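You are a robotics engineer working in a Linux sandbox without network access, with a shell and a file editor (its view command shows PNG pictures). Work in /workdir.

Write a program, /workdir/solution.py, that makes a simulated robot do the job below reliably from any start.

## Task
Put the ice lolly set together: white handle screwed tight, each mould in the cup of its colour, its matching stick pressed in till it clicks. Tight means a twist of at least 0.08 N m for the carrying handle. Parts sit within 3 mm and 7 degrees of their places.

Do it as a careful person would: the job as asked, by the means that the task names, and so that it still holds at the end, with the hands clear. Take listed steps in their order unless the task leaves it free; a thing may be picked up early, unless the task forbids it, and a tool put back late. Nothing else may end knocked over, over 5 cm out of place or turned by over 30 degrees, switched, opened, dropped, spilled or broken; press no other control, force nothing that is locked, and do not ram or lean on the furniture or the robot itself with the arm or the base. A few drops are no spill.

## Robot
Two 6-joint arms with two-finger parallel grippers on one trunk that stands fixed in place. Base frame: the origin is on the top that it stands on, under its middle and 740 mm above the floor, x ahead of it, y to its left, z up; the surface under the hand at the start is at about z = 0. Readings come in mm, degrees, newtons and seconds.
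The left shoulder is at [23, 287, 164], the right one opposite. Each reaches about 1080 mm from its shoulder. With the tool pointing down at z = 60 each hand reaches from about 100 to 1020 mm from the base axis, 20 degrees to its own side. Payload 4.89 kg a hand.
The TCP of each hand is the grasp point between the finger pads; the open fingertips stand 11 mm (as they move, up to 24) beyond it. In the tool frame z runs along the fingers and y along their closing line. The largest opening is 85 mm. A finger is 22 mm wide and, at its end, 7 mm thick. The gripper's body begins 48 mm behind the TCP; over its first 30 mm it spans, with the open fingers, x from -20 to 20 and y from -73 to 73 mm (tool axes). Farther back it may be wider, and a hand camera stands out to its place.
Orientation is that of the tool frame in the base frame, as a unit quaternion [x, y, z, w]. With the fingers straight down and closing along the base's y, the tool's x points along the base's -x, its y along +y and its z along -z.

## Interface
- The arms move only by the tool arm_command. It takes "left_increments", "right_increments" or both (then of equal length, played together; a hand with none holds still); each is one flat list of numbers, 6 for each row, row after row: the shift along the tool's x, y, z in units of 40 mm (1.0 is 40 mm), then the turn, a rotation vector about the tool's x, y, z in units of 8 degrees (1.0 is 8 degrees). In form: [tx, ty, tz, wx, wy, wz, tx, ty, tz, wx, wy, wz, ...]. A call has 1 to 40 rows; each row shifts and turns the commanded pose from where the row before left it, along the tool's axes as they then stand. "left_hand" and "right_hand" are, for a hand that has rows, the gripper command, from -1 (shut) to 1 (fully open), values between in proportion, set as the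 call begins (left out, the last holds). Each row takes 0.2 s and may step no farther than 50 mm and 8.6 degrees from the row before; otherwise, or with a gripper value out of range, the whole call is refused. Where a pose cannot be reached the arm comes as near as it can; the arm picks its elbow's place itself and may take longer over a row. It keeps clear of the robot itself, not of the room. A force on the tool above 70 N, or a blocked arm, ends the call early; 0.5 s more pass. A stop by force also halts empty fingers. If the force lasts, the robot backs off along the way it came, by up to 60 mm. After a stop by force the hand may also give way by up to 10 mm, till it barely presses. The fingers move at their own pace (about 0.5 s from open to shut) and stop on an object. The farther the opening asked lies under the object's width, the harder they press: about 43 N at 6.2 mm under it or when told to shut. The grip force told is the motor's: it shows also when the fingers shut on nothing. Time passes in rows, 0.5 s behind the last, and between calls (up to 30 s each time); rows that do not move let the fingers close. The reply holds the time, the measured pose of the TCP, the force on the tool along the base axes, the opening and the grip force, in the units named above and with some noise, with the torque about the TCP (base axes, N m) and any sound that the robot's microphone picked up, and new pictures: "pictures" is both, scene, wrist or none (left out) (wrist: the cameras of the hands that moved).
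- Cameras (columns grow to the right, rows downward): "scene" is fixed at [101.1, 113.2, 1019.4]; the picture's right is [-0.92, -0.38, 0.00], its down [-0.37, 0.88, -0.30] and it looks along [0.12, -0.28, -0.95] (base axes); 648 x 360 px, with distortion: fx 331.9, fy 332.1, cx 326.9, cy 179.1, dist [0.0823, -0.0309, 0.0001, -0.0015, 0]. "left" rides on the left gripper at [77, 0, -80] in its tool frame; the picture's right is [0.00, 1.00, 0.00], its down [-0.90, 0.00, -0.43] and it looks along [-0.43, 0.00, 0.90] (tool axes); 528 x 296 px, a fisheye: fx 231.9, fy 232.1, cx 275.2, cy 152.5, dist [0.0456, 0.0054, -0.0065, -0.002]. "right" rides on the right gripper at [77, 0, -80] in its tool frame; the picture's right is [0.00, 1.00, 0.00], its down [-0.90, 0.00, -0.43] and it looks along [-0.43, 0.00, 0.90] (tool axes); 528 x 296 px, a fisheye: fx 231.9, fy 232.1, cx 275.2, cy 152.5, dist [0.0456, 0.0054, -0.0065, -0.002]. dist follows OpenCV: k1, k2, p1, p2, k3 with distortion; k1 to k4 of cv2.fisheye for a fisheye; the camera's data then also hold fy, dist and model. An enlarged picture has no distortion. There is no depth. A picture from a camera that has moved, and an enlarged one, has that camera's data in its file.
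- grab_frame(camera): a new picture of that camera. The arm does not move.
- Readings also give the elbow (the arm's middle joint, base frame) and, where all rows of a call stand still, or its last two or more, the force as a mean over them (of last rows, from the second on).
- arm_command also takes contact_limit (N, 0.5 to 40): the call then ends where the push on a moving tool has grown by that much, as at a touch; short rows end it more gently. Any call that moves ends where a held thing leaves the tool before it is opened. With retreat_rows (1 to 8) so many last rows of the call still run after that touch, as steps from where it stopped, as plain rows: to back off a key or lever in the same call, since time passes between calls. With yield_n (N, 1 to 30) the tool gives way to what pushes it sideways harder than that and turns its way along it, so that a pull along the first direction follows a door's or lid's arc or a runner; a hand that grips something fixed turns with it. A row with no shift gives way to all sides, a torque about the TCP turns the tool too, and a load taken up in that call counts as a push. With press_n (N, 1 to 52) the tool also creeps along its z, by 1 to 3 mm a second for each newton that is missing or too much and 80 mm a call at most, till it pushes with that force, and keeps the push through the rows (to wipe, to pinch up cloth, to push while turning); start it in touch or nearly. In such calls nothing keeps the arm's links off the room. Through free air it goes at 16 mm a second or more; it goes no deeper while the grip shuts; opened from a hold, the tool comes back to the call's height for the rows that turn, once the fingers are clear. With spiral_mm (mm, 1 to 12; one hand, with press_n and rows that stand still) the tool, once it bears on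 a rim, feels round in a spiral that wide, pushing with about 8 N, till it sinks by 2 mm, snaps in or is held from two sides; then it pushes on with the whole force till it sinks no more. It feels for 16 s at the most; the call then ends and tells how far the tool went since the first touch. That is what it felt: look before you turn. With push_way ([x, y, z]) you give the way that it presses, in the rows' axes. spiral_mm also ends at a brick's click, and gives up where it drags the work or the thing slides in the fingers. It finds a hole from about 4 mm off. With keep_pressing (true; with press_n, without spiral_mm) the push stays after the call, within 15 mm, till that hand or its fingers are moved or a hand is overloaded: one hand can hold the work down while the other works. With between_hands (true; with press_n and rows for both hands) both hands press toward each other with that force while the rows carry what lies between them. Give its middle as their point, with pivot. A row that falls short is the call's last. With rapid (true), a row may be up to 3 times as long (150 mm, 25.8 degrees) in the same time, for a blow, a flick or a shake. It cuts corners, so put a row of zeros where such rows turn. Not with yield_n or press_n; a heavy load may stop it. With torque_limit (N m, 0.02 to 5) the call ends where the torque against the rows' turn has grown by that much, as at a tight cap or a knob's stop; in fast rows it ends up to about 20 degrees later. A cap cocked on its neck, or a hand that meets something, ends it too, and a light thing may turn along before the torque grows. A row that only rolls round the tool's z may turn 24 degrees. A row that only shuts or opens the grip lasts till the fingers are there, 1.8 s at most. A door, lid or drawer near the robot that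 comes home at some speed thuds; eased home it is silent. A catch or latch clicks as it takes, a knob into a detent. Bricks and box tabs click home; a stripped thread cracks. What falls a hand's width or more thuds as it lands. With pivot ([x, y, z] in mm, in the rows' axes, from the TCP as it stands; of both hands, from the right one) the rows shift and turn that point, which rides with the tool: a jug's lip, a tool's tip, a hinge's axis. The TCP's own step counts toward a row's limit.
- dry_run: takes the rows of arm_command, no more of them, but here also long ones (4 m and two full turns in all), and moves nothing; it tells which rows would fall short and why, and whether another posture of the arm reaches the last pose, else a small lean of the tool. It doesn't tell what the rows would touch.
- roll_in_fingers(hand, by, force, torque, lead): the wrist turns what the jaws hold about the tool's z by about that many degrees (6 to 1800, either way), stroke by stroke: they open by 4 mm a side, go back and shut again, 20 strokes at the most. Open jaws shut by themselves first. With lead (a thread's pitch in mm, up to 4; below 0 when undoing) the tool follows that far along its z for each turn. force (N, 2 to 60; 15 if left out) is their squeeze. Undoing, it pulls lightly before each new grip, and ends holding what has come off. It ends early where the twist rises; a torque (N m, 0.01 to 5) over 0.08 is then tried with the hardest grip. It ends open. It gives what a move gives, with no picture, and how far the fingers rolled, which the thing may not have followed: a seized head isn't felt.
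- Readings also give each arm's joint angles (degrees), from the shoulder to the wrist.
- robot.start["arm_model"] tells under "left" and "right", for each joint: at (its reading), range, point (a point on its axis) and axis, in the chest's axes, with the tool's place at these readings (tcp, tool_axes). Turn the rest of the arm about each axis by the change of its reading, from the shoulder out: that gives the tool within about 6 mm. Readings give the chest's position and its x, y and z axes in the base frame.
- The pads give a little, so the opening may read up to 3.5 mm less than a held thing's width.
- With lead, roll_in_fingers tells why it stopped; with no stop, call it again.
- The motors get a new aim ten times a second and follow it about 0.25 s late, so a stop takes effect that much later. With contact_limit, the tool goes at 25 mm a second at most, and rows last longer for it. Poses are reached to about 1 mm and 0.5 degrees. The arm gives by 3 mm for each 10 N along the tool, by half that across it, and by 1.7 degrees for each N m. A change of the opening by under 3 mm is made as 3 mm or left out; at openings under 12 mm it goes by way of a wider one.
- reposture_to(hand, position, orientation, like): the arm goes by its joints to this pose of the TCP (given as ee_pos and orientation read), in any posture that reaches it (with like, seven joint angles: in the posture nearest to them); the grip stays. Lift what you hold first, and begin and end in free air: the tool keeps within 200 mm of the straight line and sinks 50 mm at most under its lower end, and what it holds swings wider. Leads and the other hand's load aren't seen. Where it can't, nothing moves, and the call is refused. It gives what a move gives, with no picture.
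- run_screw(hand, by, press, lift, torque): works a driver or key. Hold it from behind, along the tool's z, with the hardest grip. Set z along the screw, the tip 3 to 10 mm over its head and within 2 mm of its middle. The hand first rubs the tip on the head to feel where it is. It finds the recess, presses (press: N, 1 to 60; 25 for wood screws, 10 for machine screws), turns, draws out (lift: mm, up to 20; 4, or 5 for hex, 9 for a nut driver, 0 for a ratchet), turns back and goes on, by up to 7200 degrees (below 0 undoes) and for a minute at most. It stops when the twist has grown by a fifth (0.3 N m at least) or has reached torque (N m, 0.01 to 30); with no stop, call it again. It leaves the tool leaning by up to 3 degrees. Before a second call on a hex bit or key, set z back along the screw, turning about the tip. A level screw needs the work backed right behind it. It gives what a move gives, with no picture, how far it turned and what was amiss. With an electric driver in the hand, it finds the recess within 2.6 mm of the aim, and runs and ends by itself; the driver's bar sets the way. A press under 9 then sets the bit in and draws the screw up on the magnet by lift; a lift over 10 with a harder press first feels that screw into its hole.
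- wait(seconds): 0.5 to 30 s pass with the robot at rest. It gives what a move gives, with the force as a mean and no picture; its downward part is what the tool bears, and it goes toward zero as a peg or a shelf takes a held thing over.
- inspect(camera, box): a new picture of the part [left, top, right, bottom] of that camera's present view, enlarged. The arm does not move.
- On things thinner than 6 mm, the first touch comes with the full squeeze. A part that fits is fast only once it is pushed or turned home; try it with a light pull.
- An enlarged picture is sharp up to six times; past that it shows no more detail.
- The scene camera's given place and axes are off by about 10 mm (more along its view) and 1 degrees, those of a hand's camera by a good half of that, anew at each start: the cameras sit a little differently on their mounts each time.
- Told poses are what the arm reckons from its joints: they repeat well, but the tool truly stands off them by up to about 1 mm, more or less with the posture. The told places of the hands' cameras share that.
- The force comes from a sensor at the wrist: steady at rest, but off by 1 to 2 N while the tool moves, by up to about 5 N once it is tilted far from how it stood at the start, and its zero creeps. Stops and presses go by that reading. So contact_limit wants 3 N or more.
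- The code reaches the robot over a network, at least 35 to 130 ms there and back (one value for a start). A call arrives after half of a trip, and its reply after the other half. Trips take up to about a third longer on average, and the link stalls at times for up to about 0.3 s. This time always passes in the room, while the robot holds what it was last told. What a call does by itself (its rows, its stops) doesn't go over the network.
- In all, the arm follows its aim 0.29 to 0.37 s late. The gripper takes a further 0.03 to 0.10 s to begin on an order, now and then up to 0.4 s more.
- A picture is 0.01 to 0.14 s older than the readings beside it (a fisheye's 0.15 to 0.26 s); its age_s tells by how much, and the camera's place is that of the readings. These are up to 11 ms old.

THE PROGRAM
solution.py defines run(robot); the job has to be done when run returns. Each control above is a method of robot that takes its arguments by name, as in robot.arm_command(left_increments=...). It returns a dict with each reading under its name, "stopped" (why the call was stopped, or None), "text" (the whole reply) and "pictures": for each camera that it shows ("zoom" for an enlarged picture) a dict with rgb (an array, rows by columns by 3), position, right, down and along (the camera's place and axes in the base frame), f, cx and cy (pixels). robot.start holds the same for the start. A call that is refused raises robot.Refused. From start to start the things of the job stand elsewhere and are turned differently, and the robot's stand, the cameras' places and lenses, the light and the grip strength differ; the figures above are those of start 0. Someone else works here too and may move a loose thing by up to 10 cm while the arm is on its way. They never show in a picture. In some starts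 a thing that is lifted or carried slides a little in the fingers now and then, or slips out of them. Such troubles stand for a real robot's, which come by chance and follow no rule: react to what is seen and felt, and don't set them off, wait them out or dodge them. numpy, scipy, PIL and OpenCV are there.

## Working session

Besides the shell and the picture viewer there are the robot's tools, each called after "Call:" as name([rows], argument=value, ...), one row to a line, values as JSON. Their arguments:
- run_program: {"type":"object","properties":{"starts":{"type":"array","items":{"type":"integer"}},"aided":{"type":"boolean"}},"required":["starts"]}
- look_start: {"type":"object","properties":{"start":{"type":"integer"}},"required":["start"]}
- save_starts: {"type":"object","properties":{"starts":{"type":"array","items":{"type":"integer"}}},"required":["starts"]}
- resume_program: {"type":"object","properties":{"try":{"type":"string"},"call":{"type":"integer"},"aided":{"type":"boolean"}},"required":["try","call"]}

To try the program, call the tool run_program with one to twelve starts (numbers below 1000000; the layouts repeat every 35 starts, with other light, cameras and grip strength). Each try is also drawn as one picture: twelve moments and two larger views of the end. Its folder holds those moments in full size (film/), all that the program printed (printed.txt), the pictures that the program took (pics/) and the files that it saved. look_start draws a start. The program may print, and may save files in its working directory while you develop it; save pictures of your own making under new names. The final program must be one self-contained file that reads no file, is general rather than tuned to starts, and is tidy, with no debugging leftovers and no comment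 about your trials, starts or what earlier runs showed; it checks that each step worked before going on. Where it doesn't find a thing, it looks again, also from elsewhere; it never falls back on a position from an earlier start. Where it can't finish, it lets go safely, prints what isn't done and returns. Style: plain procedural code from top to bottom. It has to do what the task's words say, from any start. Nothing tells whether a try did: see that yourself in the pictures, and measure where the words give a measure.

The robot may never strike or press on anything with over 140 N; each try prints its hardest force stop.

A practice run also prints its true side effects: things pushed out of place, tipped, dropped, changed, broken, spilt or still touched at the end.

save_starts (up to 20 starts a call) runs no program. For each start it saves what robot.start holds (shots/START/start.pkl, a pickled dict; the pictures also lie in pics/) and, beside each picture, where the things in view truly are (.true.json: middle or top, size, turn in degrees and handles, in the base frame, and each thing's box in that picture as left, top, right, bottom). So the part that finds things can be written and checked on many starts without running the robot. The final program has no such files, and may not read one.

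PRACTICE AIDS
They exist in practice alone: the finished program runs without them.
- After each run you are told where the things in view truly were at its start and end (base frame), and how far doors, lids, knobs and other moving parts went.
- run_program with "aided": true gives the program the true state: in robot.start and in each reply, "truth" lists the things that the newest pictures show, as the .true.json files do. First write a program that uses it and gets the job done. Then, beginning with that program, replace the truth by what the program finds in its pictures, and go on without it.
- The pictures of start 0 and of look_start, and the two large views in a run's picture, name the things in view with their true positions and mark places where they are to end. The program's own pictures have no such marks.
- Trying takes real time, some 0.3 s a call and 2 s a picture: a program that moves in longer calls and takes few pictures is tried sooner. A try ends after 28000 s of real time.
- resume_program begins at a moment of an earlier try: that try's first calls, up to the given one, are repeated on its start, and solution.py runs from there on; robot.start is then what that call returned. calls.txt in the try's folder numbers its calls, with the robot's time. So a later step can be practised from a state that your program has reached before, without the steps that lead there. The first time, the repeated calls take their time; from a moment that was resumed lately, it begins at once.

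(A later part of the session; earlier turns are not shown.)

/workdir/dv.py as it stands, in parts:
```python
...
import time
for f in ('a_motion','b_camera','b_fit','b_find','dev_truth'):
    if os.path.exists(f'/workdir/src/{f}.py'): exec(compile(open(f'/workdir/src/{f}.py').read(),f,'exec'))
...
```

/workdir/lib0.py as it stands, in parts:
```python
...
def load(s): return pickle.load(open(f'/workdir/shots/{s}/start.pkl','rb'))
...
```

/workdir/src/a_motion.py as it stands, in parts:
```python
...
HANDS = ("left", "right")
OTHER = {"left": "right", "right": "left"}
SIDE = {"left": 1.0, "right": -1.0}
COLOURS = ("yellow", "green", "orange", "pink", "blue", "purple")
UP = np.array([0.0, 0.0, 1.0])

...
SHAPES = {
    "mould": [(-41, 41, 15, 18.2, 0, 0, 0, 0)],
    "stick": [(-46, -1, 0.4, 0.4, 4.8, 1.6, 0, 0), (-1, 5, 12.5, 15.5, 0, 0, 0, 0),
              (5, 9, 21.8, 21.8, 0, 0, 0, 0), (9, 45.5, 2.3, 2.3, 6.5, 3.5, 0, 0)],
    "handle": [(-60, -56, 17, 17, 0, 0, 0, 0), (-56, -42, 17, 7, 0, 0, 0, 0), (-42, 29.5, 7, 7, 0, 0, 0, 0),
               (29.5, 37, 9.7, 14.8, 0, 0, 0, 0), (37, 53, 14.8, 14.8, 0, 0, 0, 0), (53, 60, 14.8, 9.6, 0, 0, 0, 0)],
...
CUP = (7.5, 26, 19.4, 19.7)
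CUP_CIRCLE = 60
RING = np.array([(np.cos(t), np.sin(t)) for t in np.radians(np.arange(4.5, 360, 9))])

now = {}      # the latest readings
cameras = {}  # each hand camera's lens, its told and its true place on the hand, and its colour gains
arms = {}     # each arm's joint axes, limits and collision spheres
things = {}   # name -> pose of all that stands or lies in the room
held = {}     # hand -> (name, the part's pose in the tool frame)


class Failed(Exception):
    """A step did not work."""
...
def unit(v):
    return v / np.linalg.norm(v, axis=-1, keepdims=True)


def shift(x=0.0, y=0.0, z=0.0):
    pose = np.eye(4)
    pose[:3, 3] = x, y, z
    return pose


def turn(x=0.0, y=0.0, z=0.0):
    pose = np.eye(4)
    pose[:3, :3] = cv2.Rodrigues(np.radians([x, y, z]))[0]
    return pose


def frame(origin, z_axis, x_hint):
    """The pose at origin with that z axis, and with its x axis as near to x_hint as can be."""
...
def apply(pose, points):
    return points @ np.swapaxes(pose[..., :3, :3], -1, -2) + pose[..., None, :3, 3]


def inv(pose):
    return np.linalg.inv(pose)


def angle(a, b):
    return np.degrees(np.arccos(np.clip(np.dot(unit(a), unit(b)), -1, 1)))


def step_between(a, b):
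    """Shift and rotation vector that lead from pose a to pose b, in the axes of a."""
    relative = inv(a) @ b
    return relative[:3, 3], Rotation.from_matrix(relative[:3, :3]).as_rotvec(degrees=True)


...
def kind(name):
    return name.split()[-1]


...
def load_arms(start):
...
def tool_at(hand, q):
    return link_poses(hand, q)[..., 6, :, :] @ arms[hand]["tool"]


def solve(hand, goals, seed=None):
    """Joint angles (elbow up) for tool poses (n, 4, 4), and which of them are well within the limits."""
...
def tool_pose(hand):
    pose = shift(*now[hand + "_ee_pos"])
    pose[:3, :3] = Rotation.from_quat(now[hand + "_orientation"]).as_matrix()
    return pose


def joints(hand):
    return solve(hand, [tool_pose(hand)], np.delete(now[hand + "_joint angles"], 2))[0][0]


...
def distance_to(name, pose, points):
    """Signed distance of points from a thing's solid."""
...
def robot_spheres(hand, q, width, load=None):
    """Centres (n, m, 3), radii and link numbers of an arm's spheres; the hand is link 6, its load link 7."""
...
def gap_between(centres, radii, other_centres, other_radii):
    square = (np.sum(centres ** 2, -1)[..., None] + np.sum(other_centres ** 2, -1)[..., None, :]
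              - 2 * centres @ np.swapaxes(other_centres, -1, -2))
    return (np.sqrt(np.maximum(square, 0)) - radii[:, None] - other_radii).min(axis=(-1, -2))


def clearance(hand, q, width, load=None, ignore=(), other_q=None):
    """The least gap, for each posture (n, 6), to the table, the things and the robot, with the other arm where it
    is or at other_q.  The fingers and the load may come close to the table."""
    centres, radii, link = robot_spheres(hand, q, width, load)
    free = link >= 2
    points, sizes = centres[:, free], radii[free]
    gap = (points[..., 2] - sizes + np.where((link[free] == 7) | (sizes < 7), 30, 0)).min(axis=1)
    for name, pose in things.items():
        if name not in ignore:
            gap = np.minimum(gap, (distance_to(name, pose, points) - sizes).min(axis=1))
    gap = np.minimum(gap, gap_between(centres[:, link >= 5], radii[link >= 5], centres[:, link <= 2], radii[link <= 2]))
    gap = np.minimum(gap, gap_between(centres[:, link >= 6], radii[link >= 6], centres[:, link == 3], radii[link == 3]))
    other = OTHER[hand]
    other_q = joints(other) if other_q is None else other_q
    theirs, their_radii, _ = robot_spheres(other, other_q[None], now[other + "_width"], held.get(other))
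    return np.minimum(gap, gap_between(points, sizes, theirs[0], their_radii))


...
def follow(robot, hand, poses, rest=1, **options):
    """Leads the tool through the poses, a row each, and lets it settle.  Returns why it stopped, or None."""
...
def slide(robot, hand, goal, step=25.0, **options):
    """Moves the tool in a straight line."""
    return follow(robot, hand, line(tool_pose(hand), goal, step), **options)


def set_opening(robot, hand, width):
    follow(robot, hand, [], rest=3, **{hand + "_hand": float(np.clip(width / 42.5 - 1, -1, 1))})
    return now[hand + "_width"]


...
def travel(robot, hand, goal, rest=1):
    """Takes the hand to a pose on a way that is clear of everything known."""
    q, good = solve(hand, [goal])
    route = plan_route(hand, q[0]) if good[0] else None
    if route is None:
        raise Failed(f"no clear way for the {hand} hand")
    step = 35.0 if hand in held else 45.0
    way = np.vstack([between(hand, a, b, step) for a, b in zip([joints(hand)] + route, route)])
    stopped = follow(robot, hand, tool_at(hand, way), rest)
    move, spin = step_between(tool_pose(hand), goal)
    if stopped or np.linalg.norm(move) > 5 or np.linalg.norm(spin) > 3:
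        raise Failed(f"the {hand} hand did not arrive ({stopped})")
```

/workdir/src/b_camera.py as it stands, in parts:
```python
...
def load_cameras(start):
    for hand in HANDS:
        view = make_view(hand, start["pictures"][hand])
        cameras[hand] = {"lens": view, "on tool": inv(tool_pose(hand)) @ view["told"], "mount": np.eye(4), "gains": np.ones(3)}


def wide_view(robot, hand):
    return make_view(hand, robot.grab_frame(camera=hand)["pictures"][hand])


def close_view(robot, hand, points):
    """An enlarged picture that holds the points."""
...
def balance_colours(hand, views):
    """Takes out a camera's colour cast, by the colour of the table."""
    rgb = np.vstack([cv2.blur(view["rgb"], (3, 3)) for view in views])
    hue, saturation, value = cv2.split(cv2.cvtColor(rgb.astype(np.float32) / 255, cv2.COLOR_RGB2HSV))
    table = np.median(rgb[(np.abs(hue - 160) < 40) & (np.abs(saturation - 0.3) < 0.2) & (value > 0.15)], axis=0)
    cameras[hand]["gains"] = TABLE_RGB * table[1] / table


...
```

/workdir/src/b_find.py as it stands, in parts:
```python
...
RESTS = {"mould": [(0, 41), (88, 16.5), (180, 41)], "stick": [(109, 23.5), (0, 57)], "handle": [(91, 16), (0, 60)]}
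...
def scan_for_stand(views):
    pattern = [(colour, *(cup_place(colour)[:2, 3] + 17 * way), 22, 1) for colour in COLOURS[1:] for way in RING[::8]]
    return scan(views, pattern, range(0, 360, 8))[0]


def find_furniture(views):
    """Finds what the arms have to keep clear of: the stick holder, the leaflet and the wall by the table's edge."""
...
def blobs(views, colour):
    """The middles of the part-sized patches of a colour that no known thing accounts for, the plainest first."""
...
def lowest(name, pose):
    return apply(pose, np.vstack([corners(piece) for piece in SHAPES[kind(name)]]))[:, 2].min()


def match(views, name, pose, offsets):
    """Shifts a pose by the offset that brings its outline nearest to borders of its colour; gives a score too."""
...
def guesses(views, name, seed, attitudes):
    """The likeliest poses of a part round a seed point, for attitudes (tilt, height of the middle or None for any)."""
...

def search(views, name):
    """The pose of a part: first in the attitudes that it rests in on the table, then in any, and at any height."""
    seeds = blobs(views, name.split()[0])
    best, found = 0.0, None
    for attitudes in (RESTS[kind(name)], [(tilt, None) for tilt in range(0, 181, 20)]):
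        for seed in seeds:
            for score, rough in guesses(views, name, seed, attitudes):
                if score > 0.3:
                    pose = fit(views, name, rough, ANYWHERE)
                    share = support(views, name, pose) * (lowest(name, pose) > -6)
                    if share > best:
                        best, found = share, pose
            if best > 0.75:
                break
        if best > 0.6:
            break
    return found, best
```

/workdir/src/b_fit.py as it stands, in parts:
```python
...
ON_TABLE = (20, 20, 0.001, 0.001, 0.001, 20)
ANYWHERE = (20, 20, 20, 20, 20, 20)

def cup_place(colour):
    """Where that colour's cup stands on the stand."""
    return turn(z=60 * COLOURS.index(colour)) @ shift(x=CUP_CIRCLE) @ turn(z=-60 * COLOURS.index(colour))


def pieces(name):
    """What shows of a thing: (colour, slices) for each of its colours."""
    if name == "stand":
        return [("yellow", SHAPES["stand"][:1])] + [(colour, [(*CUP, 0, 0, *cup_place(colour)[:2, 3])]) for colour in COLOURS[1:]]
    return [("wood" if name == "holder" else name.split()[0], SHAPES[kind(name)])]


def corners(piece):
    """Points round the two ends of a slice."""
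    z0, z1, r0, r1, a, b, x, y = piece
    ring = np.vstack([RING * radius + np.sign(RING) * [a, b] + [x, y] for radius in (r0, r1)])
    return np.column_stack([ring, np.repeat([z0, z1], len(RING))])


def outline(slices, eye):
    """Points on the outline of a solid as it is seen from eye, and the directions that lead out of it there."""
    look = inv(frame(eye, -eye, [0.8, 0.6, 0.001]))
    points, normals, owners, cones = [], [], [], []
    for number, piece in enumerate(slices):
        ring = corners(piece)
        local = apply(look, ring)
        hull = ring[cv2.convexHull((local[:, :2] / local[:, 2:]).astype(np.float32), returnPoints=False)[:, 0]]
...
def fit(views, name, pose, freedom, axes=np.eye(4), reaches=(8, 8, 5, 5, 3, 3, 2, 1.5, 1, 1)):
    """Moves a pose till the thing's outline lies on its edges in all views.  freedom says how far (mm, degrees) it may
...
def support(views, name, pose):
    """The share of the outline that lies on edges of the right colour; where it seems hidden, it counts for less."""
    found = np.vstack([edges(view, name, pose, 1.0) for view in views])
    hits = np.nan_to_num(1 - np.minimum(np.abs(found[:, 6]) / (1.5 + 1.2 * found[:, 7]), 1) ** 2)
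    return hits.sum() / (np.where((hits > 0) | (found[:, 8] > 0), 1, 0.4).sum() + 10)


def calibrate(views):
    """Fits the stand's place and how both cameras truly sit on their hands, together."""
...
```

View /workdir/v/a.png

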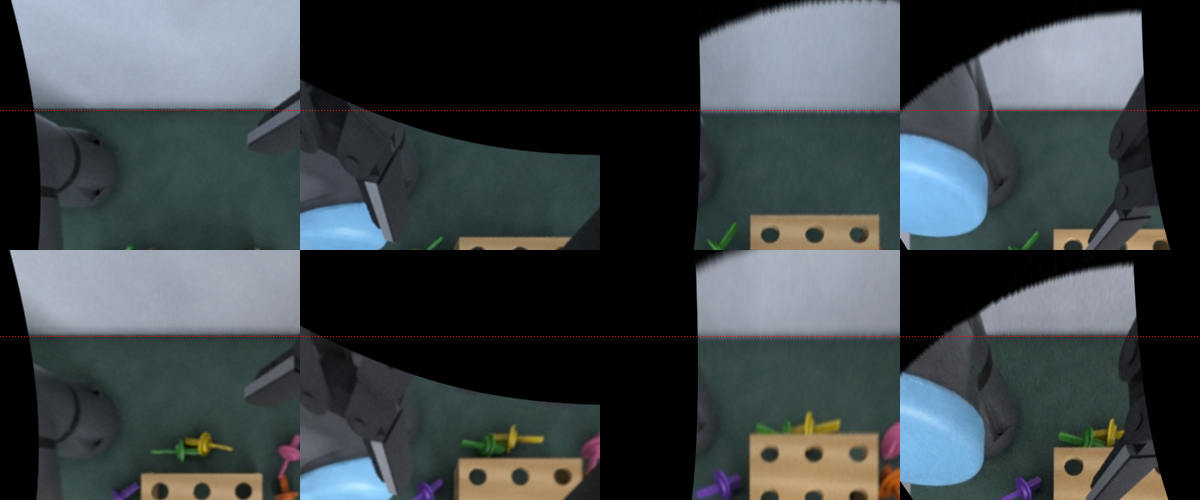

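```bash
cd /workdir && python3 - <<'EOF'
p='/workdir/src/a_motion.py'; s=open(p).read()
s=s.replace('''COLOURS = ("yellow", "green", "orange", "pink", "blue", "purple")
''','''COLOURS = ("yellow", "green", "orange", "pink", "blue", "purple")   # in the order of the cups round the stand
PARTS = ["white handle"] + [f"{colour} {part}" for part in ("mould", "stick") for colour in COLOURS]
''')
s=s.replace("CUP_CIRCLE = 60\n",'CUP_CIRCLE = 60\nSEAT_HEIGHT = {"handle": 86, "mould": 49, "stick": 85}   # of a part\'s middle, when it is in its place\n')
s=s.replace("held = {}     # hand -> (name, the part's pose in the tool frame)\n","held = {}     # hand -> (name, the part's pose in the tool frame)\ndone = set()  # the parts that are in their places\n")
s=s.replace('''    gap = (points[..., 2] - sizes + np.where((link[free] == 7) | (sizes < 7), 30, 0)).min(axis=1)
''','''    gap = ((points[..., 2] - sizes) * np.where((link[free] == 7) | (sizes < 7), 6, 1)).min(axis=1)
''')
s=s.replace('''    stopped = follow(robot, hand, tool_at(hand, way), rest)
''','''    stopped = follow(robot, hand, tool_at(hand, way), rest)
''')
open(p,'w').write(s)

p='/workdir/src/b_fit.py'; s=open(p).read()
a=s.index('def cup_place'); b=s.index('def corners')
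s=s[:a]+'''def cup_place(colour):
    """Where that colour's cup stands on the stand; the white handle's place is the middle."""
    if colour not in COLOURS:
        return np.zeros(2)
    return CUP_CIRCLE * turn(z=60 * COLOURS.index(colour))[:2, 0]


def place(name):
    """The pose in which a part is to end."""
    return things["stand"] @ shift(*cup_place(name.split()[0]), SEAT_HEIGHT[kind(name)])


def pieces(name):
    """What shows of a thing: (colour, slices) for each of its colours.  The stand shows with the parts that it has."""
    if name != "stand":
        return [("wood" if name == "holder" else name.split()[0], SHAPES[kind(name)])]
    slices = {colour: [(*CUP, 0, 0, *cup_place(colour))] for colour in COLOURS[1:]}
    slices["yellow"] = SHAPES["stand"][:1]
    for part in sorted(done):
        colour, rise = part.split()[0], SEAT_HEIGHT[kind(part)]
        slices[colour] = slices.get(colour, []) + [(z0 + rise, z1 + rise, *sizes, *cup_place(colour))
                                                   for z0, z1, *sizes, _, _ in SHAPES[kind(part)]]
    return list(slices.items())


'''+s[b:]
open(p,'w').write(s)

p='/workdir/src/b_find.py'; s=open(p).read()
s=s.replace("cup_place(colour)[:2, 3] + 17","cup_place(colour) + 17")
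a=s.index('def search(')
s=s[:a]+'''def settle(views, name, pose):
    """Fits a part's pose; one that is nearly upright at a height where it can rest is set so exactly."""
    pose = fit(views, name, pose, ANYWHERE)
    for tilt, height in RESTS[kind(name)]:
        if tilt == 0 and pose[2, 2] > 0.99 and abs(pose[2, 3] - height) < 5:
            pose = fit(views, name, frame([*pose[:2, 3], height], UP, pose[:3, 0]), ON_TABLE, reaches=(3, 2, 1))
    return pose, support(views, name, pose) * (lowest(name, pose) > -6)


def search(views, name, last_seen):
    """A part's pose, or None: where it was last seen, else resting anywhere on the table, else in any attitude."""
    found, best = (None, 0) if last_seen is None else settle(views, name, last_seen)
    if best > 0.65:
        return found
    seeds = blobs(views, name.split()[0])
    for attitudes in (RESTS[kind(name)], [(tilt, None) for tilt in range(0, 181, 20)]):
        for seed in seeds:
            for score, rough in guesses(views, name, seed, attitudes):
                pose, share = settle(views, name, rough) if score > 0.3 else (None, 0)
                if share > best:
                    found, best = pose, share
            if best > 0.75:
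                break
        if best > 0.6:
            break
    return found if best > 0.42 else None
'''
open(p,'w').write(s)
EOF
cat > src/c_survey.py <<'EOF'


# ---------------------------------------------------------------- looking round

PARK = {"left": shift(380, 340, 340) @ turn(y=180), "right": shift(400, -320, 340) @ turn(y=180)}
# Camera place, the point it looks at, and the way the fingers point from it.
SURVEY = {"left": [((330, 270, 440), (290, 210, 0), 0), ((400, 90, 400), (330, 20, 0), -90),
                   ((130, 90, 400), (200, 60, 0), 75), ((210, -110, 320), (250, -100, 0), -20)],
          "right": [((350, -330, 440), (320, -300, 0), 0), ((420, -150, 400), (330, -160, 0), 90),
                    ((150, -150, 400), (220, -170, 0), -75), ((230, 10, 320), (260, -10, 0), 20)]}


def park(robot, hand):
    if np.linalg.norm(tool_pose(hand)[:3, 3] - PARK[hand][:3, 3]) > 10:
        travel(robot, hand, PARK[hand])


def tour(robot, hand, viewpoints, subject=None):
    """Pictures from those of the viewpoints that the camera can get to: wide ones, or close ones of a thing."""
    views = []
    park(robot, OTHER[hand])
    for eye, target, heading in viewpoints:
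        goal = frame(eye, np.subtract(target, eye), turn(z=heading)[:3, 1]) @ inv(cameras[hand]["on tool"])
        if rate(hand, [goal], now[hand + "_width"], held.get(hand))[0] > 10:
            travel(robot, hand, goal, rest=2)
            views.append(close_view(robot, hand, extent(subject, things[subject])) if subject else wide_view(robot, hand))
    return views


def extent(name, pose):
    return apply(pose, np.vstack([corners(piece) for piece in SHAPES[kind(name)]]))


def move_stand(pose):
    things["stand"] = pose
    things.update({name: place(name) for name in done})


def first_survey(robot):
    """Finds the furniture and the stand, and tunes both cameras on the stand.  Gives the wide views."""
    views = []
    for hand in HANDS:
        taken = tour(robot, hand, SURVEY[hand])
        balance_colours(hand, taken)
        views += taken
    things["stand"] = scan_for_stand(views)
    calibrate(views)
    if support(views, "stand", things["stand"]) < 0.5:
        del things["stand"]
        raise Failed("the stand is not to be seen")
    find_furniture(views)
    middle = things["stand"][:3, 3]
    near = {heading: middle + turn(z=heading)[:3, :3] @ [-60, 0, 250] for heading in (-60, 60)}
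    close = [view for hand in HANDS[::-1]
             for view in tour(robot, hand, [(eye, middle, heading) for heading, eye in near.items()], "stand")]
    calibrate(views + close)
    return views


def survey(robot):
    """Looks over the whole table, checks the parts that are in place, and finds the others."""
    if "stand" not in things:
        views = first_survey(robot)
    else:
        order = sorted(HANDS, key=lambda hand: -np.linalg.norm(tool_pose(hand)[:3, 3] - PARK[hand][:3, 3]))
        views = [view for hand in order for view in tour(robot, hand, SURVEY[hand])]
        poses = [fit(views, "stand", pose, ON_TABLE) for pose in (things["stand"], scan_for_stand(views))]
        move_stand(max(poses, key=lambda pose: support(views, "stand", pose)))
        find_furniture(views)
    for name in sorted(done, reverse=True):
        covered = kind(name) == "mould" and name.replace("mould", "stick") in done
        if not covered and support(views, name, fit(views, name, place(name), (1,) * 6, reaches=(3, 2, 1))) < 0.25:
            done.remove(name)
    loose = [name for name in PARTS if name not in done and name not in [load[0] for load in held.values()]]
    last_seen = {name: things.pop(name, None) for name in loose}
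    for name in loose:
        pose = search(views, name, last_seen[name])
        if pose is not None:
            things[name] = pose
EOF
cat > src/c_grasp.py <<'EOF'


# ---------------------------------------------------------------- choosing grasps and places

# For a part held by its top end: where the fingertips come on its axis, and the opening to take and leave it with.
TOP_GRASP = {"mould": (19, 48), "stick": (19, 30), "handle": (31, 44)}
# For a part picked up from the side: places on its axis, the best first, with the opening to take it with.
SIDE_GRASPS = {"mould": [(-14, 50), (-26, 46), (22, 52)], "stick": [(-28, 24), (-20, 24), (-36, 24), (30, 34)],
               "handle": [(-5, 32), (-22, 32), (12, 32), (45, 46)]}
LOOK_GAP = 40   # how far short of a grasp the hand stops to look


def top_grasp(name, roll):
    """The tool's pose in the part's frame when it holds the part by the top end."""
    return shift(z=TOP_GRASP[kind(name)][0] + 23.5) @ turn(z=roll) @ turn(y=180)


def held_by_top(in_hand):
    return in_hand[2, 2] < -0.9 and in_hand[2, 3] > 20


def rate(hand, goals, width, load=None, ignore=()):
    """The clearance of each tool pose, with the other arm parked; very low where the pose is out of reach."""
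    q, good = solve(hand, goals)
    parked = solve(OTHER[hand], [PARK[OTHER[hand]]])[0][0]
    return np.where(good, clearance(hand, q, width, load, ignore, parked), -1000.0)


def choose_grasp(name):
    """The hand, the tool's pose in the part's frame, and the opening with which to pick up a part."""
    pose = things[name]
    axis = pose[:3, 2]
    ways = []
    if axis[2] > 0.4:
        rolls = range(0, 360, 90 if kind(name) == "stick" else 20)
        ways += [(top_grasp(name, roll), TOP_GRASP[kind(name)][1], -20) for roll in rolls]
    downward = [(turn(z=heading) @ turn(y=lean))[:3, :3] @ -UP for lean in (0, 14, 28, 42)
                for heading in np.degrees(np.arctan2(axis[1], axis[0])) + np.arange(0, 360, 45 if lean else 360)]
    for approach in downward if not near_place(name) else []:
        slant = angle(approach, -axis)
        for rank, (spot, opening) in enumerate(SIDE_GRASPS[kind(name)]):
            grasp = inv(pose) @ frame(pose[:3, 3] + spot * axis, approach, axis + 1e-3 * pose[:3, 0]) @ shift(z=-15)
            cost = rank + angle(approach, -UP) / 7 + 20 * abs(approach @ np.cross(axis, UP)) + 25 * (spot > 15 or slant < 70)
            ways += [(grasp @ turn(z=flip), opening, cost) for flip in (0, 180)]
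    options = []
    for hand in HANDS:
        far_side = 2 * (SIDE[hand] * (pose[1, 3] - 60) < 0)
        for opening in {way[1] for way in ways}:
            grasps, _, costs = zip(*[way for way in ways if way[1] == opening])
            gaps = [rate(hand, pose @ np.array(grasps) @ shift(z=-back), opening, ignore=[name] * (back != 0.5))
                    for back in (0.5, 0, 20, LOOK_GAP, 100)]
            for grasp, cost, own, *others in zip(grasps, costs, *gaps):
                if own > 0 and min(others) > 1:
                    options.append((min(14, *others) + min(others[-1], 40) / 10 - cost - far_side, hand, grasp, opening))
    if not options:
        raise Failed(f"no way to take hold of the {name}")
    return max(options, key=lambda option: option[0])[1:]


def choose_meeting(giver):
    """Where to pass a part on: its pose, and the taker's tool pose in the part's frame; None if it can't be done."""
    name, in_hand = held[giver]
    taker, tool, opening = OTHER[giver], inv(in_hand), TOP_GRASP[kind(name)][1]
    square = frame([0, 0, 0], UP, -tool[:3, 2] + 1e-3 * tool[:3, 0])
    slant = angle(tool[:3, 2], -UP) / 2
    ways = [(x, y, z, heading, lean) for x in (260, 340, 420) for y in range(-320, 321, 80) for z in (130, 190, 260)
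            for heading in (-25, 0, 25) for lean in (-10, 5)]
    poses = np.array([shift(x, y, z) @ turn(z=90 * SIDE[taker] + heading) @ turn(y=slant + lean) @ turn(z=180) @ inv(square)
                      for x, y, z, heading, lean in ways])
    gaps = np.min([rate(giver, poses @ tool @ shift(z=-back), 30, None if back else held[giver]) for back in (0, 70)], axis=0)
    ways, poses, gaps = np.array(ways)[gaps > 15], poses[gaps > 15], gaps[gaps > 15]
    if len(ways) == 0:
        return None
    mine, radii, link = robot_spheres(giver, solve(giver, poses @ tool)[0], now[giver + "_width"] + 20)
    open_table = np.min([distance_to(other, pose, poses[:, :3, 3] * [1, 1, 0] + 30 * UP) for other, pose in things.items()], axis=0)
    options = []
    for roll in (90, -90):
        grasp, gap = square @ top_grasp(name, roll), gaps
        for back in (0, 100):
            goals = poses @ grasp @ shift(z=-back)
            q, good = solve(taker, goals)
            theirs, their_radii, their_link = robot_spheres(taker, q, opening)
            far = solve(giver, [PARK[giver]])[0][0]
            gap = np.min([gap, np.where(good, clearance(taker, q, opening, other_q=far), -1000),
                          gap_between(mine, radii, theirs, their_radii) + 14,
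                          gap_between(mine[:, link < 6], radii[link < 6], theirs, their_radii) - 10,
                          gap_between(mine, radii, theirs[:, their_link < 6], their_radii[their_link < 6]) - 10], axis=0)
        scores = np.minimum(gap, 35) + np.minimum(open_table, 70) / 3 - ways[:, 2] / 10 - np.abs(ways[:, 3]) / 25
        options += [(score, pose, grasp) for score, pose, room in zip(scores, poses, gap) if room > 15]
    return max(options, key=lambda option: option[0])[1:] if options else None


def choose_roll(hand):
    """How to turn a held part about its axis to set it in.  Sticks go parallel, as the leaflet shows, where they can."""
    name, in_hand = held[hand]
    rolls = np.arange(0, 360, 15)
    goals = np.array([place(name) @ turn(z=roll) @ inv(in_hand) for roll in rolls])
    gap = np.min([rate(hand, shift(z=rise) @ goals, TOP_GRASP[kind(name)][1]) for rise in (0, 25, 50, 100)], axis=0)
    outward = goals[:, :2, 0] @ (place(name) - things["stand"])[:2, 3] / CUP_CIRCLE
    score = np.minimum(gap, 10) + 3 * outward + 12 * (rolls % 180 == 0) * (kind(name) == "stick")
    score += np.minimum(rate(hand, shift(z=100) @ goals, 85), 60) / 20
    if gap.max() < 1.5:
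        raise Failed(f"no room to set the {name} in")
    return rolls[np.where(gap < 1.5, -np.inf, score).argmax()]


def near_place(name):
    """Whether a loose part stands in its place already, though perhaps not pressed home."""
    off = things[name][:3, 3] - place(name)[:3, 3]
    return np.hypot(*off[:2]) < 5 and off[2] < 9 and things[name][2, 2] > 0.98
EOF
cat > src/d_handle.py <<'EOF'


# ---------------------------------------------------------------- handling

IN_HAND = (4, 2, 4, 0.7, 5, 0.5)   # how far a held part may be off, along and about the tool's axes
ENTRY = {"handle": 12, "mould": 18, "stick": 51}   # how far above its seat a part begins to go in


def raise_hand(robot, hand, height):
    """Takes the tool straight up, as near to that height as it gets."""
    pose = tool_pose(hand)
    goals = np.array([shift(z=rise) @ pose for rise in np.arange(0, max(height - pose[2, 3], 0) + 10, 10)])
    q, good = solve(hand, goals, joints(hand))
    gaps = np.where(good, clearance(hand, q, now[hand + "_width"]), -1000)
    blocked = np.flatnonzero(gaps < min(gaps[0] - 2, 5))
    last = blocked[0] - 1 if len(blocked) else len(goals) - 1
    if last > 0:
        slide(robot, hand, goals[last], step=30)


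def back_off(robot, hand, distance):
    slide(robot, hand, tool_pose(hand) @ shift(z=-distance))


def has_hold(hand):
    return now[hand + "_width"] > 2.5 and now[hand + "_grip_force"] > 8


def check_hold(hand):
    if not has_hold(hand):
        raise Failed(f"the {held.pop(hand)[0]} has left the {hand} hand")


def grip(robot, hand, name, pose):
    """Shuts the fingers on a part, which they centre and square.  Tells whether they have it."""
    in_hand = inv(tool_pose(hand)) @ pose
    width = set_opening(robot, hand, 0)
    axis = unit(in_hand[:3, 2] * [1, 0, 1])
    spot = np.dot([0, 0, 10] - in_hand[:3, 3], axis)
    edgewise = kind(name) == "stick" and width > (15 if spot > 0 else 7)
    held[hand] = (name, frame(in_hand[:3, 3] * [1, 0, 1], axis, [0, 1, 0] if edgewise else np.cross([0, 1, 0], axis)))
    widths = {"mould": (28, 38), "stick": (10, 21) if spot > 0 else (2.5, 12), "handle": (26, 32) if spot > 25 else (12, 17)}
    if not (has_hold(hand) and widths[kind(name)][0] < width < widths[kind(name)][1]):
        del held[hand]
    return hand in held


def let_go(robot, hand, opening):
    set_opening(robot, hand, opening)
    name, in_hand = held.pop(hand)
    things[name] = tool_pose(hand) @ in_hand


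def look_in_hand(robot, hand):
    """Measures how the part sits in the fingers."""
    name, in_hand = held[hand]
    tool = tool_pose(hand)
    views = [close_view(robot, hand, np.vstack([extent(name, tool @ shift(z=slip) @ in_hand) for slip in (0, 12)]))]
    pose = fit(views, name, tool @ in_hand, IN_HAND, tool)
    if support(views, name, pose) < 0.6:
        offsets = np.mgrid[-15:16:3, 0:1, -12:31:3].reshape(3, -1).T @ tool[:3, :3].T
        swung = [tool @ shift(z=10) @ turn(y=swing) @ shift(z=-10) @ in_hand for swing in range(-42, 43, 7)]
        rough = sorted((match(views, name, start, offsets) for start in swung), key=lambda option: -option[0])[:3]
        poses = [pose] + [fit(views, name, start, IN_HAND, tool) for _, start in rough]
        pose = max(poses, key=lambda option: support(views, name, option))
    if support(views, name, pose) < 0.3:
        raise Failed(f"the {name} is not to be made out in the {hand} hand")
    held[hand] = (name, inv(tool) @ pose)


def pick_up(robot, name):
    """Takes hold of a loose part, after a close look at it.  Gives the hand."""
    for _ in range(3):
        hand, grasp, opening = choose_grasp(name)
        park(robot, OTHER[hand])
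        set_opening(robot, hand, opening)
        planned = things[name]
        travel(robot, hand, planned @ grasp @ shift(z=-100), rest=0)
        slide(robot, hand, planned @ grasp @ shift(z=-LOOK_GAP), rest=2)
        views = [close_view(robot, hand, np.vstack([extent(name, shift(*way) @ planned) for way in 8 * RING[::10]]))]
        pose = fit(views, name, planned, (9, 9, 0.3, 0.5, 0.5, 9))
        if support(views, name, pose) < 0.35:
            raise Failed(f"the {name} is not where it was")
        things[name] = pose
        move, spin = step_between(planned, pose)
        if np.linalg.norm(move) < 5 and np.linalg.norm(spin) < 8:
            break
        back_off(robot, hand, 60)
    goal = things[name] @ grasp
    slide(robot, hand, goal @ shift(z=-LOOK_GAP), rest=0)
    if slide(robot, hand, goal, step=5, contact_limit=4) and np.linalg.norm(step_between(tool_pose(hand), goal)[0]) > 4:
        back_off(robot, hand, LOOK_GAP)
        raise Failed(f"something is in the way of the {name}")
    if not grip(robot, hand, name, things[name]):
        set_opening(robot, hand, max(opening, now[hand + "_width"] + 10))
        back_off(robot, hand, LOOK_GAP)
        raise Failed(f"the {hand} hand missed the {name}")
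    del things[name]
    return hand


def lift(robot, hand):
    """Lifts a part that has just been gripped till it hangs clear of the others."""
    name, in_hand = held[hand]
    pose = tool_pose(hand) @ in_hand
    if held_by_top(in_hand):
        back_off(robot, hand, 60 if kind(name) == "stick" else 25)
    raise_hand(robot, hand, tool_pose(hand)[2, 3] + 95 - lowest(name, tool_pose(hand) @ in_hand))
    check_hold(hand)


def put_down(robot, hand):
    """Lays a held part on a free spot of the table."""
    name, in_hand = held[hand]
    park(robot, OTHER[hand])
    lean = 60 if kind(name) == "stick" and held_by_top(in_hand) else 0
    attitudes = [turn(z=heading) @ turn(y=180 - lean) for heading in range(0, 360, 60)]
    goals = np.array([shift(x, y, 25 - lowest(name, attitude @ in_hand)) @ attitude for attitude in attitudes
                      for x in range(160, 441, 40) for y in range(-400, 201, 40)])
    middles = (goals @ in_hand)[:, :3, 3] * [1, 1, 0] + 20 * UP
    room = np.min([distance_to(other, pose, middles) - 50 for other, pose in things.items()], axis=0)
    for rise in (-25, 0, 80):
        room = np.minimum(room, rate(hand, shift(z=rise) @ goals, 85) + 15)
    goal = goals[np.argmax(np.minimum(room, 50) - np.linalg.norm(middles - tool_pose(hand)[:3, 3], axis=1) / 30)]
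    travel(robot, hand, shift(z=80) @ goal)
    slide(robot, hand, shift(z=15) @ goal, rest=0)
    slide(robot, hand, shift(z=-30) @ goal, step=4, contact_limit=3)
    let_go(robot, hand, now[hand + "_width"] + 25)
    back_off(robot, hand, LOOK_GAP)
    raise_hand(robot, hand, 200)


def hand_over(robot, giver):
    """Passes a part to the other hand, which takes it by its top end.  Gives that hand."""
    taker = OTHER[giver]
    look_in_hand(robot, giver)
    name, in_hand = held[giver]
    meeting = choose_meeting(giver)
    if meeting is None:
        put_down(robot, giver)
        raise Failed(f"the {name} has to be taken anew")
    pose, grasp = meeting
    opening = TOP_GRASP[kind(name)][1] + 8
    park(robot, taker)
    set_opening(robot, taker, opening)
    travel(robot, giver, pose @ inv(in_hand))
    travel(robot, taker, pose @ grasp @ shift(z=-100))
    check_hold(giver)
    look_in_hand(robot, giver)
    pose = tool_pose(giver) @ held[giver][1]
    slide(robot, taker, pose @ grasp @ shift(z=-LOOK_GAP), rest=2)
    views = [close_view(robot, taker, extent(name, pose))]
    pose = fit(views, name, pose, (3, 3, 1, 1, 1, 1), tool_pose(taker))
    goal = pose @ grasp
    taken = False
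    if has_hold(giver) and support(views, name, pose) > 0.2:
        slide(robot, taker, goal @ shift(z=-LOOK_GAP), rest=0)
        slide(robot, taker, goal, step=5, contact_limit=4)
        taken = np.linalg.norm(step_between(tool_pose(taker), goal)[0]) < 5 and grip(robot, taker, name, pose)
    if not taken:
        set_opening(robot, taker, opening)
        back_off(robot, taker, 80)
        raise Failed(f"the {taker} hand did not get the {name}")
    set_opening(robot, giver, now[giver + "_width"] + 20)
    del held[giver]
    back_off(robot, giver, 70)
    check_hold(taker)
    park(robot, giver)
    return taker


def aim(robot, hand):
    """Brings a held part over its place, by what the camera sees of both.  Gives the part's pose when it is seated."""
    name = held[hand][0]
    park(robot, OTHER[hand])
    look_in_hand(robot, hand)
    spin = turn(z=choose_roll(hand))
    above = shift(z=ENTRY[kind(name)] + 22)
    travel(robot, hand, shift(z=max(SEAT_HEIGHT[kind(name)] + 65, 150) - SEAT_HEIGHT[kind(name)]) @ place(name) @ spin @ inv(held[hand][1]))
    for _ in range(4):
        slide(robot, hand, above @ place(name) @ spin @ inv(held[hand][1]), rest=2)
        check_hold(hand)
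        views = [close_view(robot, hand, np.vstack([extent("stand", things["stand"]), extent(name, place(name))]))]
        stand = fit(views, "stand", things["stand"], ON_TABLE)
        if support(views, "stand", stand) < 0.3:
            raise Failed("the stand is not where it was")
        move_stand(stand)
        seat = place(name) @ spin
        if kind(name) == "stick":
            mould = name.replace("stick", "mould")
            found = fit(views, mould, place(mould), (1, 1, 0.1, 1, 1, 0.1), reaches=(3, 2, 1.5, 1, 1))
            seat = shift(*(found @ shift(z=41))[:2, 3] - seat[:2, 3]) @ seat
        look_in_hand(robot, hand)
        move, tilt = step_between(above @ seat, tool_pose(hand) @ held[hand][1])
        if np.linalg.norm(move) < 4 and np.linalg.norm(tilt) < 4:
            break
    return seat


def height_over_seat(hand):
    name, in_hand = held[hand]
    return (tool_pose(hand) @ in_hand)[2, 3] - SEAT_HEIGHT[kind(name)]


def set_in(robot, hand):
    """Lowers a held part into its place, till it bears there."""
    name = held[hand][0]
    play = 9 if kind(name) == "handle" else 4
    for _ in range(3):
        goal = aim(robot, hand) @ inv(held[hand][1])
        slide(robot, hand, shift(z=tool_pose(hand)[2, 3] - goal[2, 3]) @ goal, rest=0)
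        slide(robot, hand, shift(z=ENTRY[kind(name)] + 6) @ goal)
        slide(robot, hand, shift(z=-6) @ goal, step=3, contact_limit=5)
        now["clicked"] = "heard: snap" in now["text"]
        check_hold(hand)
        if height_over_seat(hand) > play:
            follow(robot, hand, [], rest=3, press_n=10, spiral_mm=4, push_way=list(-tool_pose(hand)[2, :3]))
            now["clicked"] |= "heard: snap" in now["text"]
        if height_over_seat(hand) < play:
            return
        slide(robot, hand, shift(z=ENTRY[kind(name)] + 22 - height_over_seat(hand)) @ tool_pose(hand))
    raise Failed(f"the {name} does not go in")


def press_home(robot, hand):
    """Presses a stick in till it clicks."""
    for force in (12, 22, 35):
        if not now.pop("clicked", False):
            follow(robot, hand, [], rest=8, press_n=force, push_way=list(-tool_pose(hand)[2, :3]))
            now["clicked"] = "heard: snap" in now["text"]
        else:
            return True
    return now.pop("clicked")


def roll(robot, hand, degrees, step, **options):
    """Rolls the tool about its own z.  Gives how far it turned."""
    before = now[hand + "_joint angles"][6]
    count = int(np.ceil(abs(degrees) / step))
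    now.update(robot.arm_command(**{hand + "_increments": [0, 0, 0, 0, 0, degrees / count / 8] * count + [0] * 6}, **options))
    return abs(now[hand + "_joint angles"][6] - before)


def screw_tight(robot, hand):
    """Screws the handle onto the stud, stroke by stroke.  The push keeps the stand from turning along."""
    sense = np.sign(np.dot(arms[hand]["axes"][5], arms[hand]["tool"][:3, 2]))
    opening, start = TOP_GRASP["handle"][1], tool_pose(hand)
    axis = frame((start @ held[hand][1] @ shift(z=-60))[:3, 3], -UP, start[:3, 0])
    follow(robot, hand, [axis @ turn(z=degrees) @ inv(axis) @ start for degrees in range(6, 121, 6)], press_n=8, torque_limit=0.15)
    middle = np.array([*axis[:2, 3], SEAT_HEIGHT["handle"] + top_grasp("handle", 0)[2, 3]])
    for _ in range(8):
        set_opening(robot, hand, opening)
        slide(robot, hand, frame(middle + 3 * UP, -UP, tool_pose(hand)[:3, 0]))
        roll(robot, hand, -170 - sense * now[hand + "_joint angles"][6], 24)
        if not 26 < set_opening(robot, hand, 0) < 32:
            break
        roll(robot, hand, 330, 20, press_n=8, torque_limit=0.15)
        if now["stopped"]:
            set_opening(robot, hand, opening)
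            now.update(robot.wait(seconds=0.5))
            resting = now[hand + "_ft_torque"][2]
            set_opening(robot, hand, 0)
            follow(robot, hand, [], rest=6, press_n=20)
            roll(robot, hand, 45, 1.5, press_n=20, torque_limit=0.25)
            if now["stopped"] and now[hand + "_ft_torque"][2] - resting > 0.15:
                return True
    return False


def assemble(robot, name):
    """Takes a part from where it is to its place, and makes it fast."""
    for hand in list(held):
        if held[hand][0] != name:
            put_down(robot, hand)
    if not held and name not in things:
        raise Failed(f"the {name} is not to be seen")
    seated = not held and near_place(name)
    hand = next(iter(held)) if held else pick_up(robot, name)
    now["clicked"] = False
    if not seated:
        lift(robot, hand)
        if not held_by_top(held[hand][1]):
            hand = hand_over(robot, hand)
        set_in(robot, hand)
    fast = {"mould": has_hold, "stick": press_home, "handle": screw_tight}
    fast = True if kind(name) == "mould" else fast[kind(name)](robot, hand)
    let_go(robot, hand, TOP_GRASP[kind(name)][1])
    back_off(robot, hand, 45)
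    if not fast:
        raise Failed(f"the {name} is not fast yet")
    done.add(name)
    things[name] = place(name)
    raise_hand(robot, hand, 190)


def recover(robot):
    """After a step that failed: takes note of what the hands still hold, and raises them."""
    now.update(robot.wait(seconds=1))
    for hand in sorted(HANDS, key=lambda hand: hand in held):
        if hand in held and not has_hold(hand):
            del held[hand]
        raise_hand(robot, hand, 200)


def run(robot):
    now.update(robot.start)
    load_arms(robot.start)
    load_cameras(robot.start)
    things.update(room=np.eye(4), walls=shift(760, -535), leaflet=shift(455) @ turn(y=36))
    for hand in HANDS:
        slide(robot, hand, shift(z=max(0, 350 - tool_pose(hand)[2, 3])) @ tool_pose(hand), step=45)
    setbacks = dict.fromkeys(PARTS + ["survey"], 0)
    while setbacks["survey"] < 4:
        name = "survey"
        try:
            survey(robot)
            todo = [part for part in PARTS if part not in done and setbacks[part] < 6]
            todo = [part for part in todo if kind(part) != "stick" or part.replace("stick", "mould") in done.union(todo)]
            if not todo:
                break
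            for name in todo:
                assemble(robot, name)
        except (Failed, robot.Refused) as trouble:
            print(f"{name}: {trouble}")
            setbacks[name] += 1
            recover(robot)
    for hand in HANDS:
        try:
            if hand in held:
                put_down(robot, hand)
            park(robot, hand)
        except (Failed, robot.Refused) as trouble:
            print(trouble)
    missing = [part for part in PARTS if part not in done]
    print("Not done: " + ", ".join(missing) if missing else "The set is put together.")
EOF
cat > build.sh <<'EOF'
#!/bin/bash
# build.sh [dev]
cd /workdir
cat src/a_motion.py src/b_camera.py src/b_fit.py src/b_find.py src/c_survey.py src/c_grasp.py src/d_handle.py > solution.py
if [ "$1" = dev ]; then cat src/dev_truth.py src/dev_log.py >> solution.py; fi
python3 -m pyflakes solution.py 2>/dev/null; python3 -c "import ast;ast.parse(open('solution.py').read())"; wc -l solution.py
EOF
chmod +x build.sh; ./build.sh; sed -i "s/for f in ('a_motion','b_camera','b_fit','b_find','dev_truth')/for f in ('a_motion','b_camera','b_fit','b_find','c_survey','c_grasp','d_handle','dev_truth')/" dv.py; grep -h -E "^(3[0-9]|4[0-9]) " runs/010_start35/log.txt | cut -c1-230 | head -14; cat runs/010_start35/printed.txt | head -20
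```

```text
1245 solution.py
30 104 183.3 arm_command {'left_increments': 3, 'left_hand': -1.0} l:[276.7, -110.5, 121.9] F[-0.4, -0.2, 0.6] T[0.03, -0.02, -0.02] w28.8 g36.2  []
31 106 184.4 arm_command {'left_increments': 2, 'press_n': 8, 'torque_limit': 0.15} l:[276.7, -110.6, 121.8] F[-1.4, 1.8, 9.6] T[0.08, 0.07, 0.04] w28.8 g35.5  []
32 109  grab_frame {'camera': 'left'}   []
33 111 186.5 arm_command {'left_increments': 3, 'left_hand': -0.05882352941176472} l:[276.7, -110.6, 121.8] F[-0.2, 0.0, 0.3] T[-0.01, 0.0, 0.02] w40.0 g0.2  []
34 113 187.6 arm_command {'left_increments': 2} l:[276.6, -110.7, 117.6] F[-0.2, -0.4, 0.2] T[0.05, -0.03, 0.0] w40.0 g0.2  []
35 115 189.1 arm_command {'left_increments': 3, 'left_hand': -1.0} l:[276.6, -110.7, 117.8] F[0.0, -0.1, 0.7] T[-0.02, -0.01, 0.01] w28.8 g35.4  []
36 127 192.8 arm_command {'left_increments': 39, 'press_n': 15, 'torque_limit': 0.12} l:[276.5, -110.8, 117.5] F[-0.2, 0.6, 1.9] T[0.06, 0.08, -0.13] w28.8 g35.6 STOP stopped in row 14 (left hand): the torque grew by the amount as
37 130  grab_frame {'camera': 'left'}   []
38 132 194.0 arm_command {'left_increments': 2, 'press_n': 25, 'keep_pressing': True} l:[276.6, -111.0, 117.1] F[-3.4, 5.3, 21.9] T[0.02, 0.07, 0.13] w29.5 g34.9  []
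39 134  grab_frame {'camera': 'left'}   []
40 137 195.3 arm_command {'left_increments': 2, 'press_n': 25, 'keep_pressing': True} l:[276.5, -111.1, 115.8] F[-4.1, 5.7, 22.2] T[-0.06, -0.06, 0.07] w32.0 g31.9  []
41 139 196.4 arm_command {'left_increments': 2, 'press_n': 25, 'keep_pressing': True} l:[276.6, -111.4, 112.3] F[-2.8, 4.6, 19.5] T[0.06, 0.02, 0.14] w33.5 g29.2  []
42 143 197.6 arm_command {'left_increments': 2, 'press_n': 25, 'keep_pressing': True} l:[276.5, -111.3, 111.1] F[-2.3, 2.4, 22.0] T[-0.01, 0.13, 0.16] w32.5 g29.0  []
43 147 198.7 arm_command {'left_increments': 2, 'press_n': 25, 'keep_pressing': True} l:[276.6, -111.6, 109.8] F[-2.6, 2.4, 23.9] T[-0.01, 0.1, 0.17] w32.0 g29.6  []
222.0 None
   [([278.0, -110.0, 19.0], -87.0), ([278.0, -110.0, 91.0], 50.0)] -164.8
551.3 None
   [([277.0, -111.0, 19.0], -86.0), ([277.0, -111.0, 89.0], 81.0)] -164.7
881.4 None
   [([277.0, -111.0, 19.0], -86.0), ([277.0, -111.0, 87.0], 111.0)] -165.1
1019.6999999999999 None
   [([277.0, -111.0, 19.0], -86.0), ([277.0, -111.0, 86.0], -28.0)] 26.8
1019.6999999999999 None
   [([277.0, -111.0, 19.0], -86.0), ([277.0, -111.0, 86.0], -27.0)] 164.6
1019.6999999999999 None
   [([277.0, -111.0, 19.0], -86.0), ([277.0, -111.0, 86.0], -27.0)] 164.6
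1020.0999999999999 None
   [([277.0, -111.0, 19.0], -86.0), ([277.0, -111.0, 86.0], -27.0)] 164.6
stopped in row 14 (left hand): the torque grew by the amount asked; the commanded pose is now the measured one [0.06, 0.08, -0.13]
   [([277.0, -111.0, 19.0], -86.0), ([277.0, -111.0, 86.0], -77.0)] 115.6
0 114.3 [0.02, 0.07, 0.13] [-3.4, 5.3, 21.9] []
   [([277.0, -111.0, 19.0], -86.0), ([277.0, -111.0, 86.0], -78.0)] 114.3
1 112.0 [-0.06, -0.06, 0.07] [-4.1, 5.7, 22.2] []
2 110.1 [0.06, 0.02, 0.14] [-2.8, 4.6, 19.5] []
```

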